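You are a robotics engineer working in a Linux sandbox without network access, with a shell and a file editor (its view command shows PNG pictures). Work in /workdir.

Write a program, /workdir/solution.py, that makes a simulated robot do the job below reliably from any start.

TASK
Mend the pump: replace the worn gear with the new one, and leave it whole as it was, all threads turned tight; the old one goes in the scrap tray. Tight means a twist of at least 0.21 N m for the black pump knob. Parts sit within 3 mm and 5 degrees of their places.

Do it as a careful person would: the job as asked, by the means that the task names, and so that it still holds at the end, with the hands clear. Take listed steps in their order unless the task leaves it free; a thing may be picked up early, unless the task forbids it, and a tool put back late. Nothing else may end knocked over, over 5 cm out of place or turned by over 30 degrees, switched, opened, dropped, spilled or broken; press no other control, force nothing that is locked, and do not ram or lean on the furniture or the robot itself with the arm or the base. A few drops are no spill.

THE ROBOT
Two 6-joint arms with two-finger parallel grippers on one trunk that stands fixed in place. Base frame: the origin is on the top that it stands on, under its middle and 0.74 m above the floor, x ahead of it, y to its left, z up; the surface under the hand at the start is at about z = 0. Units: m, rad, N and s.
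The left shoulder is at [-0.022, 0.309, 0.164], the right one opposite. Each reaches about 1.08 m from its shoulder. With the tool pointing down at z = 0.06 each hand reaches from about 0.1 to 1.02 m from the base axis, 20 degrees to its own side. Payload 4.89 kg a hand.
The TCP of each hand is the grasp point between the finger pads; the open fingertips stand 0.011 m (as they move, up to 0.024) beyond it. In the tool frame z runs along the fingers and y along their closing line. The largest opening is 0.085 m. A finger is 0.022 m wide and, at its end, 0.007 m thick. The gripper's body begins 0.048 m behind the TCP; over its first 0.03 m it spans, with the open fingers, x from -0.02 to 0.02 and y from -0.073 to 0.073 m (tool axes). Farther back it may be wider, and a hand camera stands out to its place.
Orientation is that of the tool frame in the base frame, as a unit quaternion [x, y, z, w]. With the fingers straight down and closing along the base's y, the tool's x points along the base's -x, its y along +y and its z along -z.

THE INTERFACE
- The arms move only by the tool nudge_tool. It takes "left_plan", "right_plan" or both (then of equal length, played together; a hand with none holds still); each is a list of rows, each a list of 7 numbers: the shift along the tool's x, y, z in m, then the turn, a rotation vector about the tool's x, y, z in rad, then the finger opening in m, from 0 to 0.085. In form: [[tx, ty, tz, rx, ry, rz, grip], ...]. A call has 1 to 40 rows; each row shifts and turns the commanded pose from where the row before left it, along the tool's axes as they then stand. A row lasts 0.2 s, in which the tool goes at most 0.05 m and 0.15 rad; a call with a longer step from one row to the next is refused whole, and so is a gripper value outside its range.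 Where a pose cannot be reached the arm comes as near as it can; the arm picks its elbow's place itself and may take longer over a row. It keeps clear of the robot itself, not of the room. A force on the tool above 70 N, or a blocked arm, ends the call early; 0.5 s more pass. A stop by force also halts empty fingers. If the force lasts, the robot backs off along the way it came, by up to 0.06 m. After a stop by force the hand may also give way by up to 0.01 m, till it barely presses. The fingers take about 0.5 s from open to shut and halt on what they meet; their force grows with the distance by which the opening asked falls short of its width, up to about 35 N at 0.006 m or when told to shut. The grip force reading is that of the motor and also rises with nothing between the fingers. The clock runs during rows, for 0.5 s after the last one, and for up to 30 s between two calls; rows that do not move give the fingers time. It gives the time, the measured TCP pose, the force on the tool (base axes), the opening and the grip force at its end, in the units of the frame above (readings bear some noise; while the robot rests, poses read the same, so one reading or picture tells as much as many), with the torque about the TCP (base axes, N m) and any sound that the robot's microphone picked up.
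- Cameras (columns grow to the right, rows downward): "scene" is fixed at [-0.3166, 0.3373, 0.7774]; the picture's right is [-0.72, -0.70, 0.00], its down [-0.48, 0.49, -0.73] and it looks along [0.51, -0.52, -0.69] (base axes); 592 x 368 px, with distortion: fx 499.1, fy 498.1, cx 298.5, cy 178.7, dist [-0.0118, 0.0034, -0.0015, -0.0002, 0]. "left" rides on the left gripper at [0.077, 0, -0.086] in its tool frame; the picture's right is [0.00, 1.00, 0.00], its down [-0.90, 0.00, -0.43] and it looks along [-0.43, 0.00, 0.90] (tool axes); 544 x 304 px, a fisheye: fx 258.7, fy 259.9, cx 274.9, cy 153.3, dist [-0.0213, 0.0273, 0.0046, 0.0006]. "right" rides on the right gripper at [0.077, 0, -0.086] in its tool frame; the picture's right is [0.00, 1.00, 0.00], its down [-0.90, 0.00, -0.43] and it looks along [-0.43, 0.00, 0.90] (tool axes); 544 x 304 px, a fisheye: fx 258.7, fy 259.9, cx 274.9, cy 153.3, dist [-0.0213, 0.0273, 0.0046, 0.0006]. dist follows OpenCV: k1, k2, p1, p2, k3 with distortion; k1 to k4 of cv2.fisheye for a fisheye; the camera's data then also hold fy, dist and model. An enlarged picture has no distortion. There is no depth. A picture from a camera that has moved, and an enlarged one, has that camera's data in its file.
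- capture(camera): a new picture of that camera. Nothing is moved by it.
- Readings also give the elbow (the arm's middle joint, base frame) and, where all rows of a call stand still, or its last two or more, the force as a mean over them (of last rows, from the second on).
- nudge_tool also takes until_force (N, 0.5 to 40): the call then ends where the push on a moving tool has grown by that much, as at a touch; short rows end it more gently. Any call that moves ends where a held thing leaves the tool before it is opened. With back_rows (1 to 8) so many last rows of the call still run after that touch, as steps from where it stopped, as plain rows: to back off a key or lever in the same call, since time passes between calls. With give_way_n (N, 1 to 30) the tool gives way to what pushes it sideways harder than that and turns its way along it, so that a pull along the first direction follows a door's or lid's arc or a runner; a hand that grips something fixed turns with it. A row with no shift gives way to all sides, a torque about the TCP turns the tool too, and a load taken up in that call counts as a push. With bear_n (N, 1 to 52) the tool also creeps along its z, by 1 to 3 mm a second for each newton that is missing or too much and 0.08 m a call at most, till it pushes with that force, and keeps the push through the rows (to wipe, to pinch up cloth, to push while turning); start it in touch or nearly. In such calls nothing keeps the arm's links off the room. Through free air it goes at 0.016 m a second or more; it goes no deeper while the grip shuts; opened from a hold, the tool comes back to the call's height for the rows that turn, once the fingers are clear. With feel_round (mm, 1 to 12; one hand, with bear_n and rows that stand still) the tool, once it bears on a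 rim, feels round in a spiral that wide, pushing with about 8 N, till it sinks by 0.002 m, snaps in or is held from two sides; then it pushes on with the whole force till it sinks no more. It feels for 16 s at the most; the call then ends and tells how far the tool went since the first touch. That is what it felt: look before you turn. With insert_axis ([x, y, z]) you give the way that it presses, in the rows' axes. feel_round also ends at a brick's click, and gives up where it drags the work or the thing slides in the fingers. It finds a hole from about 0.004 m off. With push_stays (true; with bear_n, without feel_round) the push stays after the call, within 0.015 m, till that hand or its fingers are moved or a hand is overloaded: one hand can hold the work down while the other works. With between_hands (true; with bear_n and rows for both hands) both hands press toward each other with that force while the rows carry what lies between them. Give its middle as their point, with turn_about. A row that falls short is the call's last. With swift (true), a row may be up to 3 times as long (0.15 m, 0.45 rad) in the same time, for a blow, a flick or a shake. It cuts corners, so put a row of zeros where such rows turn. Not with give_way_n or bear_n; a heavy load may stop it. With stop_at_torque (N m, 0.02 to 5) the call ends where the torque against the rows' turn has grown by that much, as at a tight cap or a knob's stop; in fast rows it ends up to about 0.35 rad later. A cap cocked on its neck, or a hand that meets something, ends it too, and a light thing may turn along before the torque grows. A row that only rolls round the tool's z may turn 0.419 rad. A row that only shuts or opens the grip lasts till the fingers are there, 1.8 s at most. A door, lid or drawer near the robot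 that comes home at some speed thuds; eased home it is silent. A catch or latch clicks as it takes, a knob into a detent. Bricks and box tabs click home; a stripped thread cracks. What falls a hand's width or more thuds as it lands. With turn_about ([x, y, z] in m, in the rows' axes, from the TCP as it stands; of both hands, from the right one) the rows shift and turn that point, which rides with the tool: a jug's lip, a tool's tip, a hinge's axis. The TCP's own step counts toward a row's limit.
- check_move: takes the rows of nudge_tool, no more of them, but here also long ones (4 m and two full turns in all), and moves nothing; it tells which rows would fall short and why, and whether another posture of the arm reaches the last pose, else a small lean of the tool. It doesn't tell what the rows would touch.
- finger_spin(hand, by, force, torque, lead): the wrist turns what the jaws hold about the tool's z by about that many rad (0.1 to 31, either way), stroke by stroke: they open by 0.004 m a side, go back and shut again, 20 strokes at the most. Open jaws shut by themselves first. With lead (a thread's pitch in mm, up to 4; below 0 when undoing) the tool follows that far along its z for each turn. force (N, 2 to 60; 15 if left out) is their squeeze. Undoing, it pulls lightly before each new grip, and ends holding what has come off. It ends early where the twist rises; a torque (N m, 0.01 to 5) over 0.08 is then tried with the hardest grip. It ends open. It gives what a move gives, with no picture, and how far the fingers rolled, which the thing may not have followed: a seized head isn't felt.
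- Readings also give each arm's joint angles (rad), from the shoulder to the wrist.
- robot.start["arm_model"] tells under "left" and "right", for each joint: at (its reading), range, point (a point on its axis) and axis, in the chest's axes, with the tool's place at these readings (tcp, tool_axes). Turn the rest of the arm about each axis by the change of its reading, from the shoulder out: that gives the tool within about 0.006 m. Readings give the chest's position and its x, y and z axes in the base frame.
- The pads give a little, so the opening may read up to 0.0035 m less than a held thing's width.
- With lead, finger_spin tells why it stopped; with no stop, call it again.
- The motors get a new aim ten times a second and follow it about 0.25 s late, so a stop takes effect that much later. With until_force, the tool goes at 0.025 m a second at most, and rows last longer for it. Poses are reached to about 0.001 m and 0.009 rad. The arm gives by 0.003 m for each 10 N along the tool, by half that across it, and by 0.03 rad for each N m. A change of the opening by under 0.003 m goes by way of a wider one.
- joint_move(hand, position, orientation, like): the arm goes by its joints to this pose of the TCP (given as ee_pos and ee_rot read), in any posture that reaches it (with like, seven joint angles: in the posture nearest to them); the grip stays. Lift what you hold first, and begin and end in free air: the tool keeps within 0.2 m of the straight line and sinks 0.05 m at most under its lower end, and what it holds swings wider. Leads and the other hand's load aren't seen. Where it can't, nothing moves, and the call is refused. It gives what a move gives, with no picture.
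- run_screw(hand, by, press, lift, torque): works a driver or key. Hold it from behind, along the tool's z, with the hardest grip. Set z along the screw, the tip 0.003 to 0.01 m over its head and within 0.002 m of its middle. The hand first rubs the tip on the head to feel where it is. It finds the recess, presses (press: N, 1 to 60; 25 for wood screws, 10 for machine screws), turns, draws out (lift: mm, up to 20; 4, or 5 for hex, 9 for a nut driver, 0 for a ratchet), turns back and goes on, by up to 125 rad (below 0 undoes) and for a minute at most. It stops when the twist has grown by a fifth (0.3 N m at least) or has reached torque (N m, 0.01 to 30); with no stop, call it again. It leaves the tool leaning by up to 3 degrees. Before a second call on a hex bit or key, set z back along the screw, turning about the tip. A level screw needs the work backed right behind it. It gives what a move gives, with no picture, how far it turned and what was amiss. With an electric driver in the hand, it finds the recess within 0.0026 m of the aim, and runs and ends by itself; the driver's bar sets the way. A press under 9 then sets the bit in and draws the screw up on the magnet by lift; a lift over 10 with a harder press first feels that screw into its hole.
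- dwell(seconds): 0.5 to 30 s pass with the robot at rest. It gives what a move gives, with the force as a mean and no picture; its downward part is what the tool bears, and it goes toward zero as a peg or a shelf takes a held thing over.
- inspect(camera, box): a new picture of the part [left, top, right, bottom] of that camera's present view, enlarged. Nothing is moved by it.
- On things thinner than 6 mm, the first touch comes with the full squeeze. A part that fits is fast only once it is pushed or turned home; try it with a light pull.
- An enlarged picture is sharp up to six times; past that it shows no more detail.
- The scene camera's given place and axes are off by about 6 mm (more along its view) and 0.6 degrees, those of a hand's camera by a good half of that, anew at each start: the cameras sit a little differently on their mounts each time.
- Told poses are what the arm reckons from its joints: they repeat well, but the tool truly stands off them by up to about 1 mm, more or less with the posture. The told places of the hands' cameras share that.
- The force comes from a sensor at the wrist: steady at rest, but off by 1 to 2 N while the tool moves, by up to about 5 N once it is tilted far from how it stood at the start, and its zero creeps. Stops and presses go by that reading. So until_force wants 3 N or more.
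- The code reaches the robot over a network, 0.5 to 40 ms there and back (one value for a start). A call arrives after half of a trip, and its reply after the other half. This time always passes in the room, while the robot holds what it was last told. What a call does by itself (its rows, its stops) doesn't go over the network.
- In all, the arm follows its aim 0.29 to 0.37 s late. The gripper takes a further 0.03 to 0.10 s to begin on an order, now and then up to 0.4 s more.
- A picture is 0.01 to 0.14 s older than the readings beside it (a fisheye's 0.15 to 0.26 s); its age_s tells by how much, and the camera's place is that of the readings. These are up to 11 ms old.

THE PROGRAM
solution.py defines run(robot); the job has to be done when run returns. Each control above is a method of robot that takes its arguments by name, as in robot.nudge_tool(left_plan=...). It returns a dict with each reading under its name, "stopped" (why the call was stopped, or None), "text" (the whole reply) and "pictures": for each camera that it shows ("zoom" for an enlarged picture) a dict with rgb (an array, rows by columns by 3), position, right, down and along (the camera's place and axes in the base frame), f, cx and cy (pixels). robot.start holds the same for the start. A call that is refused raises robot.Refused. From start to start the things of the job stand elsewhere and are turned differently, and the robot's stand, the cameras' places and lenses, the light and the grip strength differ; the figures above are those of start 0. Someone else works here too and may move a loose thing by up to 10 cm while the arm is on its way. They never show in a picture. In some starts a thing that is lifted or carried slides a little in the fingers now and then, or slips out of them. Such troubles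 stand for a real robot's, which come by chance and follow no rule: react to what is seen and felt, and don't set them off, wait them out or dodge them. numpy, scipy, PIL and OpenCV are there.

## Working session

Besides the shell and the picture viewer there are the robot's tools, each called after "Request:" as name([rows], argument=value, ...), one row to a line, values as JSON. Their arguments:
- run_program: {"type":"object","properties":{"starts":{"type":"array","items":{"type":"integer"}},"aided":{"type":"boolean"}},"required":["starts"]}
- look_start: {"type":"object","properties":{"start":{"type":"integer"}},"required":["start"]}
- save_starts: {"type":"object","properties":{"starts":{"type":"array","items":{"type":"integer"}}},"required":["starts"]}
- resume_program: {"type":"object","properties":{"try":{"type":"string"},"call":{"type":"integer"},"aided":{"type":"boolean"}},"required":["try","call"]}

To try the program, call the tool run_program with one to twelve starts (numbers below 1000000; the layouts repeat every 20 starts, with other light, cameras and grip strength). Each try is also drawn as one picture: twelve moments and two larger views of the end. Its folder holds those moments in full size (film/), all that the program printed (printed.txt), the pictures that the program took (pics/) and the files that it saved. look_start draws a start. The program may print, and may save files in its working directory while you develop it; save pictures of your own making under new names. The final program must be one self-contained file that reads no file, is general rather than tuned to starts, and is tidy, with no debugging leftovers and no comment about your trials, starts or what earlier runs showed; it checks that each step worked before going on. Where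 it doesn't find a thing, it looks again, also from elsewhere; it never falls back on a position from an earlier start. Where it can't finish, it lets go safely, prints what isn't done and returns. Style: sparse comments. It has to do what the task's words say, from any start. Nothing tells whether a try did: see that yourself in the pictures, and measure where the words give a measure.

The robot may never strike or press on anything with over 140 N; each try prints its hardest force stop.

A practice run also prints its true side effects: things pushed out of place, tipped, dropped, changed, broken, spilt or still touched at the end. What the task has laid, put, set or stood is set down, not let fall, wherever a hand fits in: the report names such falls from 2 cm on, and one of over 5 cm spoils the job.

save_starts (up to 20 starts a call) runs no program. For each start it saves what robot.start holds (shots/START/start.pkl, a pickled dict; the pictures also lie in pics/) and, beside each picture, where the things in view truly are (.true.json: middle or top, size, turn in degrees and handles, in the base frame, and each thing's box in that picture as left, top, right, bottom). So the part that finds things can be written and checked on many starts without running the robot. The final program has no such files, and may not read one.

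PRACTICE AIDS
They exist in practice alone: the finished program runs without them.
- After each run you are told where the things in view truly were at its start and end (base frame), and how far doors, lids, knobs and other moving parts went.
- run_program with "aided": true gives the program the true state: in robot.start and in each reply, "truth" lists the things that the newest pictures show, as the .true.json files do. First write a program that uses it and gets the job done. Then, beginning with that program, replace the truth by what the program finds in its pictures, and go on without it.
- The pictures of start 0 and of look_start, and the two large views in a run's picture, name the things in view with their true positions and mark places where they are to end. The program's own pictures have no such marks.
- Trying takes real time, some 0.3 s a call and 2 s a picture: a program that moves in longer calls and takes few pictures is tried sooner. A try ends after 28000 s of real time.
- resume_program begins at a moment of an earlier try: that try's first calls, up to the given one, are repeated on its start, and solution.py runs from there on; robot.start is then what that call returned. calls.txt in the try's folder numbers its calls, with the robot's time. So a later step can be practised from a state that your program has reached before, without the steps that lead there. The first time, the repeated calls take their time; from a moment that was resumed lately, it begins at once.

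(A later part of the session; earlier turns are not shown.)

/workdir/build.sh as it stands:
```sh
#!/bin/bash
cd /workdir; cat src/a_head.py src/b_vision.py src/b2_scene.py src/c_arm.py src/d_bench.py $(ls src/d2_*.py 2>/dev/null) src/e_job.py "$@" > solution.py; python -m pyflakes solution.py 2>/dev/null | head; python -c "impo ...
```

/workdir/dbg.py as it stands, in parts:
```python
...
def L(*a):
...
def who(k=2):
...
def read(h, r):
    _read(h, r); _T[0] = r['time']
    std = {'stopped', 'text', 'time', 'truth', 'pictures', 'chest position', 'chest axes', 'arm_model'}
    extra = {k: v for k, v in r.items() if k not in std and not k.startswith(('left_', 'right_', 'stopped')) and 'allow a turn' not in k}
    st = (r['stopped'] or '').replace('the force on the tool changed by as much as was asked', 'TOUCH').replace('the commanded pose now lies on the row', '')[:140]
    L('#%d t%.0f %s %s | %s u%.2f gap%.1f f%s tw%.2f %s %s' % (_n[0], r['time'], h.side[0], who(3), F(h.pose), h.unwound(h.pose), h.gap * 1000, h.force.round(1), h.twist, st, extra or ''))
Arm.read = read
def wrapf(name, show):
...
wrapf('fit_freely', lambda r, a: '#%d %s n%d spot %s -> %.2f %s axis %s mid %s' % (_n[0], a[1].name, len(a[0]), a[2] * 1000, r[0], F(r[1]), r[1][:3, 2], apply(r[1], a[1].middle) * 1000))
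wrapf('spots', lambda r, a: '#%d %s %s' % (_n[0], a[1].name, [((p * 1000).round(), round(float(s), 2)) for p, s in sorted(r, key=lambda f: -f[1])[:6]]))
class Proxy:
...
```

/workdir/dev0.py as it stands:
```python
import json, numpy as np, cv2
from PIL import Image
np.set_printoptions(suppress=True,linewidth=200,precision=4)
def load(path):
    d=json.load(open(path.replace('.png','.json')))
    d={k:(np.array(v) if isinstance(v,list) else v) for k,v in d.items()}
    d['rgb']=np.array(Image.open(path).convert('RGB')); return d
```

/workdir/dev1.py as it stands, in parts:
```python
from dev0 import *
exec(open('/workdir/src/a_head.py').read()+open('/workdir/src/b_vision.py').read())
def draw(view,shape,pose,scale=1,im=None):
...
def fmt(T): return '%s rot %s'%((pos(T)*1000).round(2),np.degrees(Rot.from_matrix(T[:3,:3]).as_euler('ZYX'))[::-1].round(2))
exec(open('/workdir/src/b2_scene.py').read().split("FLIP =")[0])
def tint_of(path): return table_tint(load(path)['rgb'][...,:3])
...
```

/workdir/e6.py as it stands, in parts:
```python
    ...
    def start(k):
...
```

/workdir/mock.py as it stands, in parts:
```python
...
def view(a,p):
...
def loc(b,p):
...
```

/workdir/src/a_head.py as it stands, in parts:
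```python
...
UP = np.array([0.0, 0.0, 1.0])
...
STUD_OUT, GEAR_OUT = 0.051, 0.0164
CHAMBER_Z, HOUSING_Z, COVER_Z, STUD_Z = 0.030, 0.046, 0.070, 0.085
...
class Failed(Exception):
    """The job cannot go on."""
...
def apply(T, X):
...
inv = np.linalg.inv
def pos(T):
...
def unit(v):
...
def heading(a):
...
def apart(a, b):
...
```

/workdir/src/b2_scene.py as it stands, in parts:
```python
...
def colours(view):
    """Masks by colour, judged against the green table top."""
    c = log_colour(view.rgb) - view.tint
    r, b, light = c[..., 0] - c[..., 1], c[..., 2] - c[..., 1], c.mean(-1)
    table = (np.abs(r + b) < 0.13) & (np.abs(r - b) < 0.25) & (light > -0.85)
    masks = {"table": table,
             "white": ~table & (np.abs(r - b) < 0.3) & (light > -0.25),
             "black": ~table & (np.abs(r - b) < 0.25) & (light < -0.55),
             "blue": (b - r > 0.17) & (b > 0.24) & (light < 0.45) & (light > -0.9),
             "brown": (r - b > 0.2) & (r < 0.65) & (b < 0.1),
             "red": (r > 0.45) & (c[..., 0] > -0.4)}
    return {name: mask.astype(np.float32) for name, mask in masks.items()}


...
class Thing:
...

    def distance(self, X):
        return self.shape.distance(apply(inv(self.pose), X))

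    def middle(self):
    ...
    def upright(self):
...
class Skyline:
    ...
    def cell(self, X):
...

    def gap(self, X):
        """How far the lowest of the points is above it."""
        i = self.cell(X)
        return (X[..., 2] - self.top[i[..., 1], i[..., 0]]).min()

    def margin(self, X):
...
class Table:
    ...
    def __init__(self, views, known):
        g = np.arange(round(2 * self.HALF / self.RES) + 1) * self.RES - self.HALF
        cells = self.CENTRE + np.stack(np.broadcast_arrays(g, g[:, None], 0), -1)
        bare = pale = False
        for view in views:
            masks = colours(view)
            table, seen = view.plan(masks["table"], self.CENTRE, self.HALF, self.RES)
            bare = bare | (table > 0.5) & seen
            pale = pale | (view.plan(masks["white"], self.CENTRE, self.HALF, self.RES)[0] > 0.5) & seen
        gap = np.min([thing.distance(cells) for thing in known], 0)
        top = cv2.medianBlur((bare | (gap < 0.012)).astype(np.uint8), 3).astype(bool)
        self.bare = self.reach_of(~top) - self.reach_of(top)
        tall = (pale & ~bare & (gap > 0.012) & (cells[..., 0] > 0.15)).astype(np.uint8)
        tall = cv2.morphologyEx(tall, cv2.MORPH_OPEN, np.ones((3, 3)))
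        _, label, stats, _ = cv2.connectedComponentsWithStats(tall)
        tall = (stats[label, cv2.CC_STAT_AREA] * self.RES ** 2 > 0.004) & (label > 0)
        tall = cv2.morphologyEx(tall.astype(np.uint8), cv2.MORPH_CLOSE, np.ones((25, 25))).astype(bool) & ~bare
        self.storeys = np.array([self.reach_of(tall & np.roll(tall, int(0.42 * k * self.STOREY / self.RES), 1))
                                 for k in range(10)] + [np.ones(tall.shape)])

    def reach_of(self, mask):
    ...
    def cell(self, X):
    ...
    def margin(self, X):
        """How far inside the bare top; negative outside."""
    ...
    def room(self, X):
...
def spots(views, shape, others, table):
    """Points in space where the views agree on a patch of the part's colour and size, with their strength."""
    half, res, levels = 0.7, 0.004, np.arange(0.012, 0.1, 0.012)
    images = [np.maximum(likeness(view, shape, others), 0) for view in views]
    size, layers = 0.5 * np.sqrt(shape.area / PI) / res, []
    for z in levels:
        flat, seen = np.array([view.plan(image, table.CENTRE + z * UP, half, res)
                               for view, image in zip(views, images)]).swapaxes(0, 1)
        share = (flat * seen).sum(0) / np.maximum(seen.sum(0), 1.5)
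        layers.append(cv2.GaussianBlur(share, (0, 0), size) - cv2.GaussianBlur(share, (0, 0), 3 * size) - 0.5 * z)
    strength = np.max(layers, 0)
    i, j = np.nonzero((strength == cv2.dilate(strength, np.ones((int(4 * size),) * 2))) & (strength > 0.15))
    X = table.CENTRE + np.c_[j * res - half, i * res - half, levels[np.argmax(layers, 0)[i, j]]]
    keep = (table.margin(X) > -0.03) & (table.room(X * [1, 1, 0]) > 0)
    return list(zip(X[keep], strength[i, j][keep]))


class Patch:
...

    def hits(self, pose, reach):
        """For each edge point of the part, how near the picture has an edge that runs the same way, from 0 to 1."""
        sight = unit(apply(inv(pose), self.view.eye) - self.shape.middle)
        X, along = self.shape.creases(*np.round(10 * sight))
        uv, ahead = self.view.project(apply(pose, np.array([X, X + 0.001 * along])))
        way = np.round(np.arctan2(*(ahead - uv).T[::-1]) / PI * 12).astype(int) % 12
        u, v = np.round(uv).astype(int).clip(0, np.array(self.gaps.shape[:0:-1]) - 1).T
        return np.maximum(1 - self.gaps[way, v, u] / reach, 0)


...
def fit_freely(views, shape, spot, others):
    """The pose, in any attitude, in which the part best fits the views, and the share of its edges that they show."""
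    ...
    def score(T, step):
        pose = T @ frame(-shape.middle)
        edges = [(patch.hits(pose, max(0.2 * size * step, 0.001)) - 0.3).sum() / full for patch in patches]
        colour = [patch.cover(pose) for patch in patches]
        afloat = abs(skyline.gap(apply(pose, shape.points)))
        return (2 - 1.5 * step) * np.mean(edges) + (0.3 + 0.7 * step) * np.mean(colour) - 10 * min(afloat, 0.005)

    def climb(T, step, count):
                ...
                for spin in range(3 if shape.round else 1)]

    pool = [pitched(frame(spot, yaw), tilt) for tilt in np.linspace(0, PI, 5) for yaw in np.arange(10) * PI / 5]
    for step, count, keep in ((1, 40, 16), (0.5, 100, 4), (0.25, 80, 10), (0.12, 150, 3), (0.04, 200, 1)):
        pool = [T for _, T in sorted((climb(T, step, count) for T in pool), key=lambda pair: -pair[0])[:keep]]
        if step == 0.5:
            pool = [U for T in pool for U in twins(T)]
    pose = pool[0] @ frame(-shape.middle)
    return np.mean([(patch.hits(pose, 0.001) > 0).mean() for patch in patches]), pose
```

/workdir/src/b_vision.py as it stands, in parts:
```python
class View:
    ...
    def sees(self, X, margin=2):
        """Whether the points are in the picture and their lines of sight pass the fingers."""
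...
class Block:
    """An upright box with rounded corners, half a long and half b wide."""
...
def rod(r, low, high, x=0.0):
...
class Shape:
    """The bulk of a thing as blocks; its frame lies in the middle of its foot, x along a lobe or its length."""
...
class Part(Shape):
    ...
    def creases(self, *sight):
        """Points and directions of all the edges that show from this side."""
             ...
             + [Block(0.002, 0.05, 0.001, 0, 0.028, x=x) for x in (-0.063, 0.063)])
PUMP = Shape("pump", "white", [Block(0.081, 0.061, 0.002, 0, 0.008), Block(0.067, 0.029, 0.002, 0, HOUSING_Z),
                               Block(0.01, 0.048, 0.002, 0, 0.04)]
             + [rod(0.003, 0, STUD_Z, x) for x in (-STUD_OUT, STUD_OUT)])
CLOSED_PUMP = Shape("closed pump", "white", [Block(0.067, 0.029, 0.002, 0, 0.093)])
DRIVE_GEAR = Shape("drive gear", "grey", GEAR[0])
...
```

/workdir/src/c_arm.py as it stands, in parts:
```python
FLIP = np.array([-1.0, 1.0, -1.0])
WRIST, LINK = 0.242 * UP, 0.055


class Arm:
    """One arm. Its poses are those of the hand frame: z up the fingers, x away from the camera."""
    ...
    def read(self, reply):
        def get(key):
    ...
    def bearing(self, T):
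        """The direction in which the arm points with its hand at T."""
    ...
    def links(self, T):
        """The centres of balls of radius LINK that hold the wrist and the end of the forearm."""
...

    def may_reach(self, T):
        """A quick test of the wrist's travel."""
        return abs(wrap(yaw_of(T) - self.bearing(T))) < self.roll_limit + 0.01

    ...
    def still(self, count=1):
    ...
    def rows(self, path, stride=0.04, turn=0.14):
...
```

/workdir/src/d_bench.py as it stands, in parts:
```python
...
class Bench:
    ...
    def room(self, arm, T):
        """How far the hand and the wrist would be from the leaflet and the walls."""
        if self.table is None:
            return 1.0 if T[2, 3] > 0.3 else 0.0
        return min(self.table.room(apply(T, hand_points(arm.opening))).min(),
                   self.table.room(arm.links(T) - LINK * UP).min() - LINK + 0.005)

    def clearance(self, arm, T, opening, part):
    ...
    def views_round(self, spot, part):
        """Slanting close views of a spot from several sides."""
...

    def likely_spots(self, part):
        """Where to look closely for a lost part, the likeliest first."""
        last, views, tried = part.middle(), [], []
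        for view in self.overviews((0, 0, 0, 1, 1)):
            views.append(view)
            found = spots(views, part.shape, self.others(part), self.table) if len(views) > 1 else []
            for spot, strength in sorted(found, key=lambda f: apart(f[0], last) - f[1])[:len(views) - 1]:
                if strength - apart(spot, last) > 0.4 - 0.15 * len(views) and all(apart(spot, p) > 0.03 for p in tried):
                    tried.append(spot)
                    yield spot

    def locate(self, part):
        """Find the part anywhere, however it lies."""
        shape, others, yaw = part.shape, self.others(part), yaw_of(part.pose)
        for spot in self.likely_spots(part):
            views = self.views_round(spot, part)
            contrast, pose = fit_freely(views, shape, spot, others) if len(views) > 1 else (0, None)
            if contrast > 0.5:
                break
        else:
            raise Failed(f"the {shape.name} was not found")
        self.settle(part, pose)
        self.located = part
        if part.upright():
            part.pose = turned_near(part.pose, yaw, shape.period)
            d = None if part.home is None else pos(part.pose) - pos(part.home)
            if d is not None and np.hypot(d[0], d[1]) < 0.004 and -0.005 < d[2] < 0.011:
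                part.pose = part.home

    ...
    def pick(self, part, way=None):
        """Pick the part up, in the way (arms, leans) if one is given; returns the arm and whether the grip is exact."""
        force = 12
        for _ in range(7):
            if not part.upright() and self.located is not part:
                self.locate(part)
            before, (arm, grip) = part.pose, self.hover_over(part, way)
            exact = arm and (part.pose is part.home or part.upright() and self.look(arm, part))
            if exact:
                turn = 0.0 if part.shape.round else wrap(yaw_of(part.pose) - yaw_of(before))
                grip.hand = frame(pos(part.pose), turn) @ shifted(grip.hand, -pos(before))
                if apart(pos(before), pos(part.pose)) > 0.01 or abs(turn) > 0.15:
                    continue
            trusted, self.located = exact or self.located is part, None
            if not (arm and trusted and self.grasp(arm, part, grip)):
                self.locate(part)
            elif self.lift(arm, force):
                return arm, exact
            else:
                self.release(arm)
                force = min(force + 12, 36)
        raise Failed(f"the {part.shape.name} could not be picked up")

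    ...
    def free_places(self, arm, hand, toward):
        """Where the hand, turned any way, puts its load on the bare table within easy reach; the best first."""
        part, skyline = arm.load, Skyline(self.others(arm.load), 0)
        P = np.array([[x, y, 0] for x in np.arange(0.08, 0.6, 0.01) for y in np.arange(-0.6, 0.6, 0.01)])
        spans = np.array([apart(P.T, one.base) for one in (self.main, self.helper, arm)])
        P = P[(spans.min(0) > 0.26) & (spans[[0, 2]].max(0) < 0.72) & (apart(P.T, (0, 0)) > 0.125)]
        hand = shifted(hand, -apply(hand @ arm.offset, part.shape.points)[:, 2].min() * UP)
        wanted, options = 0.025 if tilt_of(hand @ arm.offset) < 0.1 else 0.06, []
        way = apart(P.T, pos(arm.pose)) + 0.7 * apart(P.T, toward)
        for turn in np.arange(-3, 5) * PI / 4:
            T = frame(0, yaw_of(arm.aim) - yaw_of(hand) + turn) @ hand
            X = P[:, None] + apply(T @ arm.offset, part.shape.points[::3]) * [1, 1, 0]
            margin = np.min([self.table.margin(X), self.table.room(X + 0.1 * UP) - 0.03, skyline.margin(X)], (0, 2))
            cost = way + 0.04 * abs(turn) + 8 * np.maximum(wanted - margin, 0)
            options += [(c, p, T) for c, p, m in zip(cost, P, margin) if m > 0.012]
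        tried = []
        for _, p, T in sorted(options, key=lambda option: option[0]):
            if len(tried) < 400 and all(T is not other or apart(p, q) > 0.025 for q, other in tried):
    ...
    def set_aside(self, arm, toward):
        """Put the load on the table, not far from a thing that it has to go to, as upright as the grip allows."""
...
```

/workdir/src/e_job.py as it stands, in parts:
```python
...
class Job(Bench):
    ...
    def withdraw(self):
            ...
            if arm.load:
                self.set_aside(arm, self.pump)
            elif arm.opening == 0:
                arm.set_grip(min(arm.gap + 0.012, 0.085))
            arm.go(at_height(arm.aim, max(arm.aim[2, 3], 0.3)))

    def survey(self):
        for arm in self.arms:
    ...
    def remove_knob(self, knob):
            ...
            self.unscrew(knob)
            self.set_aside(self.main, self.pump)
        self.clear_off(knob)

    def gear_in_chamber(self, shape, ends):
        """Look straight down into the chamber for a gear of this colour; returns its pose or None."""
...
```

View /tmp/a.png

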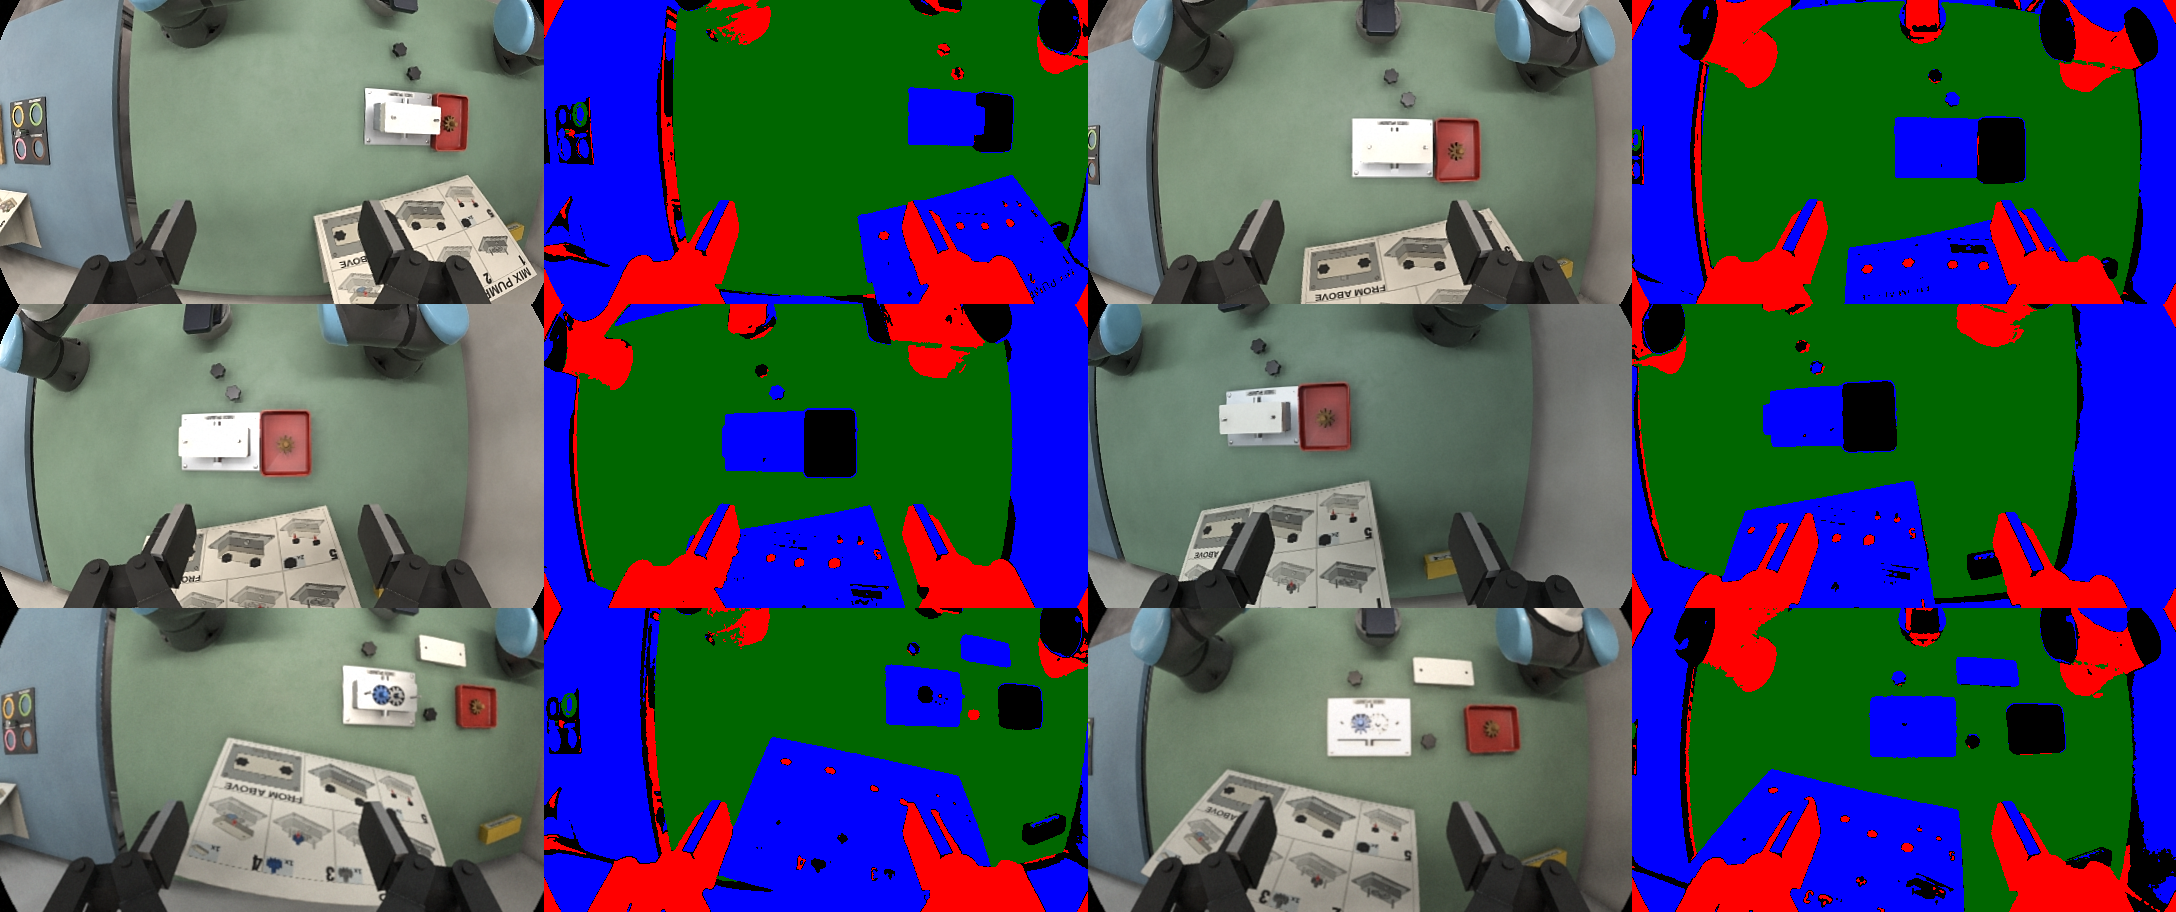

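```bash
cd /workdir && python - <<'E'
def sub(p,*pairs):
    s=open(p).read()
    for a,b in pairs:
        assert s.count(a)==1,(p,a,s.count(a))
        s=s.replace(a,b)
    open(p,'w').write(s)
sub('src/b_vision.py',
('''PUMP = Shape("pump", "white", [Block(0.081, 0.061, 0.002, 0, 0.008), Block(0.067, 0.029, 0.002, 0, HOUSING_Z),
                               Block(0.01, 0.048, 0.002, 0, 0.04)]
             + [rod(0.003, 0, STUD_Z, x) for x in (-STUD_OUT, STUD_OUT)])
''','''PUMP = Shape("pump", "white", [Block(0.081, 0.061, 0.002, 0, 0.008), Block(0.067, 0.029, 0.002, 0, CHAMBER_Z)]
             + [block for end in (-1, 1) for block in (Block(0.067, 0.004, 0.002, 0, HOUSING_Z, y=end * 0.025),
                                                       Block(0.015, 0.029, 0.002, 0, HOUSING_Z, x=end * 0.052),
                                                       Block(0.01, 0.01, 0.002, 0, 0.04, y=end * 0.038),
                                                       rod(0.003, 0, STUD_Z, end * STUD_OUT))])
'''),
('''    def distance(self, X):
        return np.min([block.distance(X) for block in self.blocks], 0)
''','''    def distance(self, X):
        return np.min([block.distance(X) for block in self.blocks], 0)
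'''))
sub('src/b2_scene.py',
('''             "black": ~table & (np.abs(r - b) < 0.25) & (light < -0.55),
''','''             "black": ~table * (np.abs(r - b) < 0.25) * np.clip(0.5 - light / 0.7, 0, 1),
'''),
('''    def gap(self, X):
        """How far the lowest of the points is above it."""
        i = self.cell(X)
        return (X[..., 2] - self.top[i[..., 1], i[..., 0]]).min()
''','''    def gaps(self, X):
        i = self.cell(X)
        return X[..., 2] - self.top[i[..., 1], i[..., 0]]

    def gap(self, X):
        """How far the lowest of the points is above it."""
        return self.gaps(X).min()
'''),
('''        self.bare = self.reach_of(~top) - self.reach_of(top)
''','''        self.bare = self.reach_of(~top) - self.reach_of(top)
        self.left_end = cells[..., 1][self.bare > 0.04].max() + 0.04
'''),
('''    keep = (table.margin(X) > -0.03) & (table.room(X * [1, 1, 0]) > 0)
''','''    keep = (table.margin(X) > -0.015) & (table.room(X * [1, 1, 0]) > 0) & (apart(X.T, (0, 0)) > 0.06)
'''),
('''    def hits(self, pose, reach):
        """For each edge point of the part, how near the picture has an edge that runs the same way, from 0 to 1."""
        sight = unit(apply(inv(pose), self.view.eye) - self.shape.middle)
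        X, along = self.shape.creases(*np.round(10 * sight))
''','''    def creases(self, pose):
        return self.shape.creases(*np.round(10 * unit(apply(inv(pose), self.view.eye) - self.shape.middle)))

    def support(self, pose, skyline):
        """How many of the part's edge points nothing hides, and how many of those the picture bears out."""
        X = apply(pose, self.creases(pose)[0])
        rays = X + (self.view.eye - X) * np.linspace(0.015, 0.4, 30)[:, None, None]
        shown = self.view.sees(X) & (skyline.gaps(rays) > 0).all(0)
        return shown.sum(), (self.hits(pose, 0.001)[shown] > 0).sum()

    def hits(self, pose, reach):
        """For each edge point of the part, how near the picture has an edge that runs the same way, from 0 to 1."""
        X, along = self.creases(pose)
'''),
('''        afloat = abs(skyline.gap(apply(pose, shape.points)))
        return (2 - 1.5 * step) * np.mean(edges) + (0.3 + 0.7 * step) * np.mean(colour) - 10 * min(afloat, 0.005)
''','''        gaps = skyline.gaps(apply(pose, shape.points))
        unreal = 10 * np.clip(gaps.min(), 0, 0.01) + np.mean(gaps < -0.003)
        return (2 - 1.5 * step) * np.mean(edges) + (0.3 + 0.7 * step) * np.mean(colour) - unreal
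'''),
('''    return np.mean([(patch.hits(pose, 0.001) > 0).mean() for patch in patches]), pose
''','''    shown, borne_out = np.sum([patch.support(pose, skyline) for patch in patches], 0)
    return borne_out / max(shown, full), pose
'''))
sub('src/c_arm.py',
('''    def may_reach(self, T):''','''    def elbow(self, T):
        way = heading(self.bearing(T))
        d = self.links(T)[5] - self.base - SHOULDER_Z * UP
        span = np.hypot(d @ way, d[2])
        bend = np.arccos(np.clip((UPPER_ARM ** 2 + span ** 2 - FOREARM ** 2) / (2 * UPPER_ARM * span), -1, 1))
        return self.base + way * UPPER_ARM * np.cos(np.arctan2(d[2], d @ way) + bend)

    def may_reach(self, T):'''),
('''WRIST, LINK = 0.242 * UP, 0.055
''','''WRIST, LINK = 0.242 * UP, 0.055
SHOULDER_Z, UPPER_ARM, FOREARM = 0.164, 0.425, 0.392
'''))
sub('src/d_bench.py',
('''        """How far the hand and the wrist would be from the leaflet and the walls."""
''','''        """How far the hand, the wrist and the elbow would be from the leaflet and the walls."""
'''),
('''                   self.table.room(arm.links(T) - LINK * UP).min() - LINK + 0.005)
''','''                   self.table.room(arm.links(T) - LINK * UP).min() - LINK + 0.005,
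                   self.table.left_end - arm.elbow(T)[1])
'''),
('''    def likely_spots(self, part):
        """Where to look closely for a lost part, the likeliest first."""
        last, views, tried = part.middle(), [], []
        for view''','''    def likely_spots(self, part, unmoved):
        """Where to look closely for a lost part, the likeliest first."""
        last, views, tried = part.middle(), [], []
        if unmoved:
            yield last
        for view'''),
('''                    tried.append(spot)
                    yield spot

    def locate(self, part):
''','''                    tried.append(spot)
                    yield spot
            if len(views) == 2 and part.home is not None and apart(pos(part.home), last) < 0.1:
                yield apply(part.home, part.shape.middle)

    def locate(self, part, unmoved=False):
'''),
('''        for spot in self.likely_spots(part):
            views = self.views_round(spot, part)
            contrast, pose = fit_freely(views, shape, spot, others) if len(views) > 1 else (0, None)
            if contrast > 0.5:
                break
''','''        for spot in self.likely_spots(part, unmoved):
            views = self.views_round(spot, part)
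            support, pose = fit_freely(views, shape, spot, others) if len(views) > 1 else (0, None)
            if support > 0.72 and all(thing.distance(apply(pose, shape.middle)) > 0 for thing in others):
                break
'''),
('''            if not part.upright() and self.located is not part:
                self.locate(part)
''','''            if not part.upright() and self.located is not part:
                self.locate(part, unmoved=True)
'''),
('''        way = apart(P.T, pos(arm.pose)) + 0.7 * apart(P.T, toward)
''','''        way = apart(P.T, pos(arm.pose)) + 0.7 * apart(P.T, toward) + 2.5 * np.maximum(0.25 - apart(P.T, (0, 0)), 0)
'''))
sub('src/e_job.py',
('''                return
            self.set_aside(arm, self.pump)
        raise Failed(f"the {part.shape.name} could not be gripped square")
''','''                return
            self.set_aside(arm, self.pump)
            if not exact:
                self.locate(part, unmoved=True)
        raise Failed(f"the {part.shape.name} could not be gripped square")
'''),
('''            self.set_aside(self.main, self.pump)
        raise Failed(f"the {part.shape.name} does not go into its place")
''','''            self.set_aside(self.main, self.pump)
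            self.locate(part, unmoved=True)
        raise Failed(f"the {part.shape.name} does not go into its place")
'''))
E
cat mock.py
```

```text
import sys,pickle,glob,os,time
from dev0 import *
s=int(sys.argv[1])
exec(open('solution.py').read().replace("open('log.txt', 'w')","open('/tmp/log.txt','w')"))
W=(0.032,0.0125,0.056,0.039,0.024)
class R:
    class Refused(Exception): pass
    def __init__(r):
        r.start=pickle.load(open(f'shots/{s}/start.pkl','rb')); r.T={}; r.gap={}; r.t=0; r.pull=0; r.n=0
        for a in('left','right'):
            T=frame(r.start[a+'_ee_pos']); T[:3,:3]=Rot.from_quat(r.start[a+'_ee_rot']).as_matrix(); r.T[a]=T; r.gap[a]=0.085
    def reply(r,stopped=None,fz=0,tw=0):
        d=dict(stopped=stopped,time=r.t,text='')
        for a,T in r.T.items():
            H=T@np.diag([-1.,1,-1,1]); arm=[x for x in JOB.arms if x.side==a][0]; m=np.mean(arm.yaw_range(H)); y=m+wrap(yaw_of(H)-m)
            d.update({a+'_ee_pos':pos(T),a+'_ee_rot':Rot.from_matrix(T[:3,:3]).as_quat(),a+'_finger_gap':r.gap[a],a+'_joint angles':[y*arm.sign,0,0,0,0,0,0],a+'_contact_force':[0,0,fz],a+'_torque':[0,0,tw]})
        return d
    def nudge_tool(r,**k):
        a='left' if 'left_plan' in k else 'right'; st=None; fz=tw=0; w=who(3)+who(5)
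        for row in k[a+'_plan']:
            assert np.linalg.norm(row[:3])<=0.05 and (np.linalg.norm(row[3:6])<=0.15 or (abs(row[5])<=0.419 and not any(row[3:5]))),row
            r.T[a]=moved(r.T[a],np.array(row[:6])); r.t+=0.2
            if row[6]>0: r.gap[a]=row[6]
            elif r.gap[a] not in W: r.gap[a]=min(W,key=lambda x:min(abs(x+d-r.gap[a]) for d in (0.012 if x==0.032 else 1,0.014 if x>0.05 else 0.02)) if abs(r.gap[a]-0.044)>1e-6 else abs(x-(0.032 if 'regrip' in w else 0.024)))
        r.t+=0.5
        if 'until_force' in k and('set_down' in w or 'seat' in w): st='touch'; r.T[a]=shifted(r.T[a],(0.008 if 'set_down' in w else 0.005)*UP)*1 if np.array(k[a+'_plan'])[0,2]>0 else r.T[a]
        
        if 'stop_at_torque' in k: r.n+=1; st='torque' if r.n%8 in(7,0) else None
        elif 'fit_knob' in w and 'regrip' not in w: tw=0.5
        return r.reply(st,fz,tw)
    def check_move(r,**k):
        a='left' if 'left_plan' in k else 'right'; T=r.T[a]; ok=True
        for row in k[a+'_plan']:
            for i in range(1,6):
                Wr=apply(moved(T,np.array(row[:6])*i/5),-0.242*UP); ok&=min(apart(Wr,[.06,y]) for y in(.42,-.42))>0.232
            T=moved(T,np.array(row[:6]))
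        return dict(text='ok' if ok else 'short')
    def capture(r,camera): return dict(pictures={camera:load(sorted(f for f in glob.glob(f'runs/009_start{s}/pics/*_{camera}.png') if '000_' not in f)[0])})
    def inspect(r,camera,box): return dict(pictures={'zoom':load('runs/008_start1/pics/141_zoom.png')})
match=lambda v,sh,near,reach:(0.9,frame(near,[yaw_of(t.pose) for t in JOB.things if t.shape is sh][0] if sh is COVER else 0))
refine=lambda v,sh,pose,*a:(0.9,pose)
calibrate=lambda v,sh,poses:(np.zeros(6),[moved(JOB.pump.pose,[e*STUD_OUT,0,COVER_Z,0,0,0]) for e in(-1,1)],[1])
Job.redness_round=lambda *a:1
_v=Arm.view
def view(a,p):
    v=_v(a,p); _c=np.eye(4); _a=np.radians(25.5); _c[:3,:3]=np.c_[[0,1,0],[-np.cos(_a),0,-np.sin(_a)],[-np.sin(_a),0,np.cos(_a)]]; _c[:3,3]=[0.077,0,-0.086]; v.hand=v.told@inv(_c)@np.diag([-1.,1,-1,1]); return v
Arm.view=view
_i=Job.__init__
def init(j,r):
    global JOB; JOB=j; _i(j,r)
Job.__init__=init
_sd=Bench.set_down
def sd(b,arm,*a):
    p=arm.load; h=arm.grip.hand; ok=_sd(b,arm,*a); print('  ',arm.side,p.shape.name,ok,'w%.0f'%(arm.grip.width*1000),F(p.pose),'pick',F(h),'place %.0f %.0f'%(np.degrees(yaw_of(arm.aim)),np.degrees(tilt_of(arm.aim))),'t%.0f n%d cpu%.0f'%(_T[0],_n[0],time.time()-_t0)); return ok
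Bench.set_down=sd
def loc(b,p):
    if tilt_of(p.pose)<0.6: b.settle(p,frame(p.middle()*[1,1,0],yaw_of(p.pose)))
    b.located=p
Bench.locate=loc
if len(sys.argv)>2:
    def work(j):
        j.survey(); rng=np.random.default_rng(int(sys.argv[2]))
        for part,tilts in ((j.knobs[0],[(0,PI),(0,PI/2),(0,.82)]),(j.new_gear,[(0,2.13),(0,PI/2)]),(j.cover,[(0,PI),(PI/2,0)])):
            for roll,tilt in tilts:
                while 1:
                    p=pos(j.pump.pose)+np.r_[rng.uniform(-.16,.16,2),0]
                    part.pose=shifted(part.shape.on_ground(moved(frame(0,rng.uniform(0,7)),[0,0,0,roll,tilt,0])),p); X=part.points()
                    if min(t.distance(X).min() for t in j.others(part))>0.003 and j.table.margin(X).min()>-0.02 and j.table.room(X).min()>0: break
                print(part.shape.name,F(part.pose))
                try: j.fetch(part); j.set_aside(j.main)
                except Failed as f: print('FAILED',f); [setattr(a,'load',None) for a in j.arms]
        j.todo=[]
    Job.work=work
run(R())
```

```bash
cd /workdir && python - <<'E'
s=open('mock.py').read()
s=s.replace("def loc(b,p):","def loc(b,p,unmoved=False):").replace("j.set_aside(j.main)","j.set_aside(j.main,j.pump)")
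open('mock.py','w').write(s)
s=open('dbg.py').read()
s=s.replace("wrapf('spots',","""_ff = fit_freely
_data = []
def fit_freely(views, shape, spot, others):
    r = _ff(views, shape, spot, others)
    tr = [t for t in _truth[0] or [] if shape.name.split()[-1] in t['name'] and (shape.name in t['name'] or 'gear' not in shape.name)]
    L('    true:', [(t.get('centre'), t.get('yaw'), t.get('tilt')) for t in tr])
    _data.append(('fit', _n[0], views, shape.name, spot, [(t.shape.name, t.pose) for t in others], r, tr)); _dump()
    return r
_sp = spots
def spots(views, shape, others, table):
    r = _sp(views, shape, others, table)
    _data.append(('spots', _n[0], list(views), shape.name, table, [(t.shape.name, t.pose) for t in others], r, _truth[0])); _dump()
    return r
def _dump():
    import pickle
    d = _data.pop()
    d = d[:2] + ([dict(v.__dict__) for v in d[2]], d[3], dict(bare=d[4].bare.astype(np.float16), room=d[4].storeys[0].astype(np.float16)) if d[0] == 'spots' else d[4]) + d[5:]
    for v in d[2]: v['rgb'] = cv2.imencode('.jpg', v['rgb'][..., ::-1], [cv2.IMWRITE_JPEG_QUALITY, 98, cv2.IMWRITE_JPEG_SAMPLING_FACTOR, cv2.IMWRITE_JPEG_SAMPLING_FACTOR_444])[1]
    with open('data.pkl', 'ab') as f: pickle.dump(d, f)
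wrapf('spots',""")
s=s.replace("st, extra or ''))","st, extra or ''), 'elb %s %s' % (np.round(r['left_elbow'][:2], 3).tolist(), h.elbow(h.pose)[:2].round(3).tolist()) if h.side == 'left' else '')")
open('dbg.py','w').write(s)
E
cat > p_drop.py <<'E'
_play = Arm.play
_rng = [None]; _dropped = set(); _count = [None]; _job = [None]
_init = Job.__init__
def init(j, r):
    _job[0] = j; _init(j, r); _rng[0] = np.random.default_rng(int(np.asarray(r.start['pictures']['scene']['rgb']).sum()))
Job.__init__ = init
def play(h, rows, **o):
    key = _job[0].todo[0][0] if _job[0].todo else None
    if not h.load or key in _dropped or 'reach' not in who() + who(4) and 'lift' not in who():
        return _play(h, rows, **o)
    if 'lift' in who():
        if _rng[0].random() > 0.12: return _play(h, rows, **o)
        k = int(_rng[0].integers(1, len(rows) + 1))
    else:
        k = int(_rng[0].integers(0, max(1, len(rows) - 2)))
    _dropped.add(key)
    loose = [r[:6] + [h.gap + 0.007] for r in (rows[k:k + 2] + h.still(2))[:2]]
    L('    DROP', key, k, len(rows))
    return _play(h, rows[:k] + loose + h.still(4), **{})
Arm.play = play
E
./build.sh dbg.py && for s in 0 1 3 5 7 12 13 14 15 16; do (PYTHONPATH=.:$PYTHONPATH python mock.py $s > /tmp/m$s.txt 2>&1 &) ; done; sleep 100; nproc; for s in 0 1 3 5 7 12 13 14 15 16; do echo == $s; cut -c1-150 /tmp/m$s.txt; done
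```

```text
1742 solution.py
2
== 0
Traceback (most recent call last):
  File "<string>", line 1740, in run
  File "<string>", line 1661, in run
  File "<string>", line 1315, in work
  File "<string>", line 1339, in survey
  File "<string>", line 890, in go
  File "<string>", line 860, in play
  File "<string>", line 1686, in read
KeyError: 'left_elbow'

calls 2 robot s 2 real s 0
== 1
Traceback (most recent call last):
  File "<string>", line 1740, in run
  File "<string>", line 1661, in run
  File "<string>", line 1315, in work
  File "<string>", line 1339, in survey
  File "<string>", line 890, in go
  File "<string>", line 860, in play
  File "<string>", line 1686, in read
KeyError: 'left_elbow'

calls 2 robot s 2 real s 0
== 3
Traceback (most recent call last):
  File "<string>", line 1740, in run
  File "<string>", line 1661, in run
  File "<string>", line 1315, in work
  File "<string>", line 1339, in survey
  File "<string>", line 890, in go
  File "<string>", line 860, in play
  File "<string>", line 1686, in read
KeyError: 'left_elbow'

calls 2 robot s 2 real s 0
== 5
Traceback (most recent call last):
  File "<string>", line 1740, in run
  File "<string>", line 1661, in run
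  File "<string>", line 1315, in work
  File "<string>", line 1339, in survey
  File "<string>", line 890, in go
  File "<string>", line 860, in play
  File "<string>", line 1686, in read
KeyError: 'left_elbow'

calls 2 robot s 2 real s 0
== 7
Traceback (most recent call last):
  File "<string>", line 1740, in run
  File "<string>", line 1661, in run
  File "<string>", line 1315, in work
  File "<string>", line 1339, in survey
  File "<string>", line 890, in go
  File "<string>", line 860, in play
  File "<string>", line 1686, in read
KeyError: 'left_elbow'

calls 2 robot s 2 real s 0
== 12
Traceback (most recent call last):
  File "<string>", line 1740, in run
  File "<string>", line 1661, in run
  File "<string>", line 1315, in work
  File "<string>", line 1339, in survey
  File "<string>", line 890, in go
  File "<string>", line 860, in play
  File "<string>", line 1686, in read
KeyError: 'left_elbow'

calls 2 robot s 2 real s 0
== 13
Traceback (most recent call last):
  File "<string>", line 1740, in run
  File "<string>", line 1661, in run
  File "<string>", line 1315, in work
  File "<string>", line 1339, in survey
  File "<string>", line 890, in go
  File "<string>", line 860, in play
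  File "<string>", line 1686, in read
KeyError: 'left_elbow'

calls 2 robot s 2 real s 0
== 14
Traceback (most recent call last):
  File "<string>", line 1740, in run
  File "<string>", line 1661, in run
  File "<string>", line 1315, in work
  File "<string>", line 1339, in survey
  File "<string>", line 890, in go
  File "<string>", line 860, in play
  File "<string>", line 1686, in read
KeyError: 'left_elbow'

calls 2 robot s 2 real s 0
== 15
Traceback (most recent call last):
  File "<string>", line 1740, in run
  File "<string>", line 1661, in run
  File "<string>", line 1315, in work
  File "<string>", line 1339, in survey
  File "<string>", line 890, in go
  File "<string>", line 860, in play
  File "<string>", line 1686, in read
KeyError: 'left_elbow'

calls 2 robot s 2 real s 0
== 16
Traceback (most recent call last):
  File "<string>", line 1740, in run
  File "<string>", line 1661, in run
  File "<string>", line 1315, in work
  File "<string>", line 1339, in survey
  File "<string>", line 890, in go
  File "<string>", line 860, in play
  File "<string>", line 1686, in read
KeyError: 'left_elbow'

calls 2 robot s 2 real s 0
```

```bash
cd /workdir && sed -i "s/d=dict(stopped=stopped,time=r.t,text='')/d=dict(stopped=stopped,time=r.t,text='',left_elbow=[0,0,0])/" mock.py && cat > mockall.sh <<'E'
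#!/bin/bash
cd /workdir; export PYTHONPATH=.:$PYTHONPATH OMP_NUM_THREADS=1
echo 0 1 3 5 7 12 13 14 15 16 | tr ' ' '\n' | xargs -P2 -I{} sh -c "python mock.py {} $1 > /tmp/m{}.txt 2>&1"
for s in 0 1 3 5 7 12 13 14 15 16; do echo == $s; cut -c1-150 /tmp/m$s.txt; done
E
chmod +x mockall.sh; time ./mockall.sh
```

```text
== 0
   right knob True w32 [250.   0.   0.] y-117.8 t0.0 pick [ 0.  0. 29.] y0.0 t0.0 place -118 0 t107 n61 cpu3
   right knob True w32 [ 130. -160.    0.] y-147.8 t0.0 pick [ 0.  0. 29.] y0.0 t0.0 place -148 0 t172 n95 cpu3
   right cover True w56 [  80. -110.    0.] y46.2 t0.0 pick [ 231. -121.   71.] y91.2 t0.0 place 46 0 t192 n107 cpu4
   right worn gear True w12 [227.9 147.9   4. ] y108.0 t0.0 pick [ 231.3 -137.4   72. ] y91.2 t0.0 place 91 0 t214 n122 cpu4
   right new gear True w12 [ 260. -250.    0.] y162.0 t0.0 pick [ 200.7 -341.1   43.8] y61.2 t28.6 place 151 29 t231 n135 cpu5
The pump is mended.
calls 268 robot s 462 real s 6
== 1
   right knob True w32 [ 230. -140.    0.] y-102.9 t0.0 pick [ 0.  0. 29.] y0.0 t0.0 place -103 0 t107 n61 cpu3
   right knob True w32 [260. 100.   0.] y-138.5 t0.0 pick [ 0.  0. 29.] y0.0 t0.0 place -139 0 t172 n95 cpu4
   right cover True w56 [340.  90.   0.] y90.0 t0.0 pick [230. -20.  71.] y90.0 t0.0 place 90 0 t193 n107 cpu4
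   right worn gear True w12 [230.  247.9   4. ] y72.0 t0.0 pick [230.  -36.4  72. ] y90.0 t0.0 place 90 0 t213 n122 cpu4
The pump is mended.
calls 255 robot s 442 real s 5
== 3
   right knob True w32 [ 230. -200.    0.] y-109.5 t0.0 pick [ 0.  0. 29.] y0.0 t0.0 place -109 0 t107 n61 cpu3
   right knob True w32 [250.  60.   0.] y-97.8 t0.0 pick [ 0.  0. 29.] y0.0 t0.0 place -98 0 t180 n96 cpu3
   right cover True w56 [ 350. -180.    0.] y90.0 t0.0 pick [232. -70.  71.] y90.0 t0.0 place 90 0 t202 n108 cpu3
   right worn gear True w12 [232.7 201.8   4. ] y72.0 t0.0 pick [232.  -86.4  72. ] y90.0 t0.0 place 90 0 t223 n123 cpu3
   right cover True w56 [ 350. -210.    0.] y90.0 t0.0 pick [ 350. -215.   25.] y90.0 t0.0 place 90 0 t257 n154 cpu4
The pump is mended.
calls 269 robot s 463 real s 5
== 5
   right knob True w32 [ 220. -140.    0.] y-96.9 t0.0 pick [ 0.  0. 29.] y0.0 t0.0 place -97 0 t107 n61 cpu3
   right knob True w32 [210. 120.   0.] y-133.0 t0.0 pick [ 0.  0. 29.] y0.0 t0.0 place -133 0 t171 n95 cpu3
   right cover True w56 [ 290. -170.    0.] y91.2 t0.0 pick [179. -19.  71.] y91.2 t0.0 place 91 0 t193 n107 cpu3
   right worn gear False w12 [179.3 -35.4  30. ] y108.0 t0.0 pick [179.3 -35.4  72. ] y91.2 t0.0 place 91 0 t204 n139 cpu4
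   right worn gear True w12 [270.  90.   0.] y63.0 t0.0 pick [179.3 -35.4  72. ] y91.2 t0.0 place 46 0 t212 n144 cpu4
   left worn gear True w12 [179.3 250.1   4. ] y72.0 t0.0 pick [270.3  90.6  42.9] y-120.0 t17.2 place -120 17 t242 n190 cpu6
   right new gear True w12 [ 220. -210.    0.] y144.0 t0.0 pick [ 215.9 -270.8   42.9] y-0.0 t17.2 place -0 17 t264 n248 cpu9
The pump is mended.
calls 381 robot s 493 real s 10
== 7
   right knob True w32 [ 280. -100.    0.] y-103.2 t0.0 pick [ 0.  0. 29.] y0.0 t0.0 place -103 0 t108 n61 cpu3
   right knob True w32 [180. 170.   0.] y-140.1 t0.0 pick [ 0.  0. 29.] y0.0 t0.0 place -140 0 t173 n95 cpu4
   right cover True w56 [ 350. -130.    0.] y45.0 t0.0 pick [284.  29.  71.] y90.0 t0.0 place 45 0 t194 n107 cpu4
   right worn gear True w12 [284.5 164.6   4. ] y72.0 t0.0 pick [284.   12.6  72. ] y90.0 t0.0 place 90 0 t214 n122 cpu4
The pump is mended.
calls 255 robot s 441 real s 5
== 12
   right knob True w32 [ 280. -240.    0.] y-121.8 t0.0 pick [ 0.  0. 29.] y0.0 t0.0 place -122 0 t108 n61 cpu2
   right knob True w32 [280.   0.   0.] y-107.4 t0.0 pick [ 0.  0. 29.] y0.0 t0.0 place -107 0 t181 n96 cpu3
   right cover True w56 [ 160. -170.    0.] y90.0 t0.0 pick [ 276. -121.   71.] y90.0 t0.0 place 90 0 t203 n108 cpu3
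   right worn gear True w12 [275.8 150.8   4. ] y72.0 t0.0 pick [ 276.  -137.4   72. ] y90.0 t0.0 place 90 0 t223 n123 cpu3
   right new gear True w12 [ 300. -300.    0.] y108.0 t0.0 pick [ 163.4 -281.4   42.9] y60.0 t17.2 place 60 17 t239 n136 cpu4
The pump is mended.
calls 269 robot s 464 real s 5
== 13
   right knob True w32 [280. -50.   0.] y-98.8 t0.0 pick [ 0.  0. 29.] y0.0 t0.0 place -99 0 t109 n61 cpu3
   right knob True w32 [310. 200.   0.] y-137.0 t0.0 pick [ 0.  0. 29.] y0.0 t0.0 place -137 0 t174 n95 cpu3
   right cover True w56 [400. 150.   0.] y90.0 t0.0 pick [284.  79.  71.] y90.0 t0.0 place 90 0 t194 n107 cpu3
   right worn gear True w12 [288. 349.   4.] y72.0 t0.0 pick [284.   62.6  72. ] y90.0 t0.0 place 90 0 t215 n122 cpu3
The pump is mended.
calls 255 robot s 443 real s 4
== 14
   right knob True w32 [200. 200.   0.] y-133.0 t0.0 pick [ 0.  0. 29.] y0.0 t0.0 place -133 0 t101 n60 cpu2
   right knob True w32 [270. 110.   0.] y7.6 t0.0 pick [ 0.  0. 29.] y0.0 t0.0 place 8 0 t179 n96 cpu3
   right cover True w56 [ 230. -110.    0.] y45.0 t0.0 pick [176.  81.  71.] y90.0 t0.0 place 45 0 t199 n108 cpu3
   right worn gear False w12 [176.   64.6  30. ] y72.0 t0.0 pick [176.   64.6  72. ] y90.0 t0.0 place 90 0 t211 n118 cpu3
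   right worn gear True w12 [250. 220.   0.] y-18.0 t0.0 pick [176.   64.6  72. ] y90.0 t0.0 place 0 0 t219 n123 cpu4
   left worn gear True w12 [171.7 351.1   4. ] y54.0 t0.0 pick [242.5 215.7  43.8] y-150.0 t28.6 place -60 29 t251 n161 cpu6
   right knob True w32 [240. -70.   0.] y-0.0 t0.0 pick [261.8 111.5  27.3] y-10.3 t14.3 place -10 14 t408 n259 cpu7
The pump is mended.
calls 313 robot s 511 real s 7
== 15
   right knob True w32 [ 200. -140.    0.] y-92.2 t0.0 pick [ 0.  0. 29.] y0.0 t0.0 place -92 0 t107 n61 cpu2
   right knob True w32 [180. 170.   0.] y-130.3 t0.0 pick [ 0.  0. 29.] y0.0 t0.0 place -130 0 t172 n95 cpu3
   right cover True w56 [ 260. -230.    0.] y90.0 t0.0 pick [180.  30.  71.] y90.0 t0.0 place 90 0 t194 n107 cpu3
   right worn gear False w12 [180.   13.6  30. ] y72.0 t0.0 pick [180.   13.6  72. ] y90.0 t0.0 place 90 0 t207 n117 cpu3
   right worn gear True w12 [230. 190.   0.] y-18.0 t0.0 pick [180.   13.6  72. ] y90.0 t0.0 place -0 0 t216 n122 cpu4
   left worn gear True w12 [178.8 301.6   4. ] y120.0 t0.0 pick [230.6 190.   42.9] y-180.0 t17.2 place -60 17 t249 n146 cpu5
The pump is mended.
calls 280 robot s 489 real s 6
== 16
   right knob True w32 [ 220. -190.    0.] y-140.6 t0.0 pick [ 0.  0. 29.] y0.0 t0.0 place -141 0 t108 n61 cpu3
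   right knob True w32 [240. -70.   0.] y-85.8 t0.0 pick [ 0.  0. 29.] y0.0 t0.0 place -86 0 t181 n96 cpu3
   right cover True w56 [240.  90.   0.] y90.0 t0.0 pick [130. -69.  71.] y90.0 t0.0 place 90 0 t203 n108 cpu3
   right worn gear False w12 [130.  -85.4  30. ] y72.0 t0.0 pick [130.  -85.4  72. ] y90.0 t0.0 place 90 0 t214 n142 cpu4
   right worn gear True w12 [ 240. -130.    0.] y72.0 t0.0 pick [130.  -85.4  72. ] y90.0 t0.0 place 90 0 t221 n147 cpu4
   left worn gear True w12 [127.6 203.    4. ] y72.0 t0.0 pick [ 239.4 -130.    42.9] y0.0 t17.2 place 0 17 t253 n181 cpu6
   right new gear True w12 [ 240. -130.    0.] y72.0 t0.0 pick [  99.2 -258.9   44.2] y-60.0 t25.8 place -60 26 t279 n198 cpu7
The pump is mended.
calls 331 robot s 508 real s 7
real	0m35.528s
user	0m59.984s
sys	0m3.560s
```

```bash
cd /workdir && ./build.sh dbg.py p_drop.py
```

```text
1762 solution.py
```

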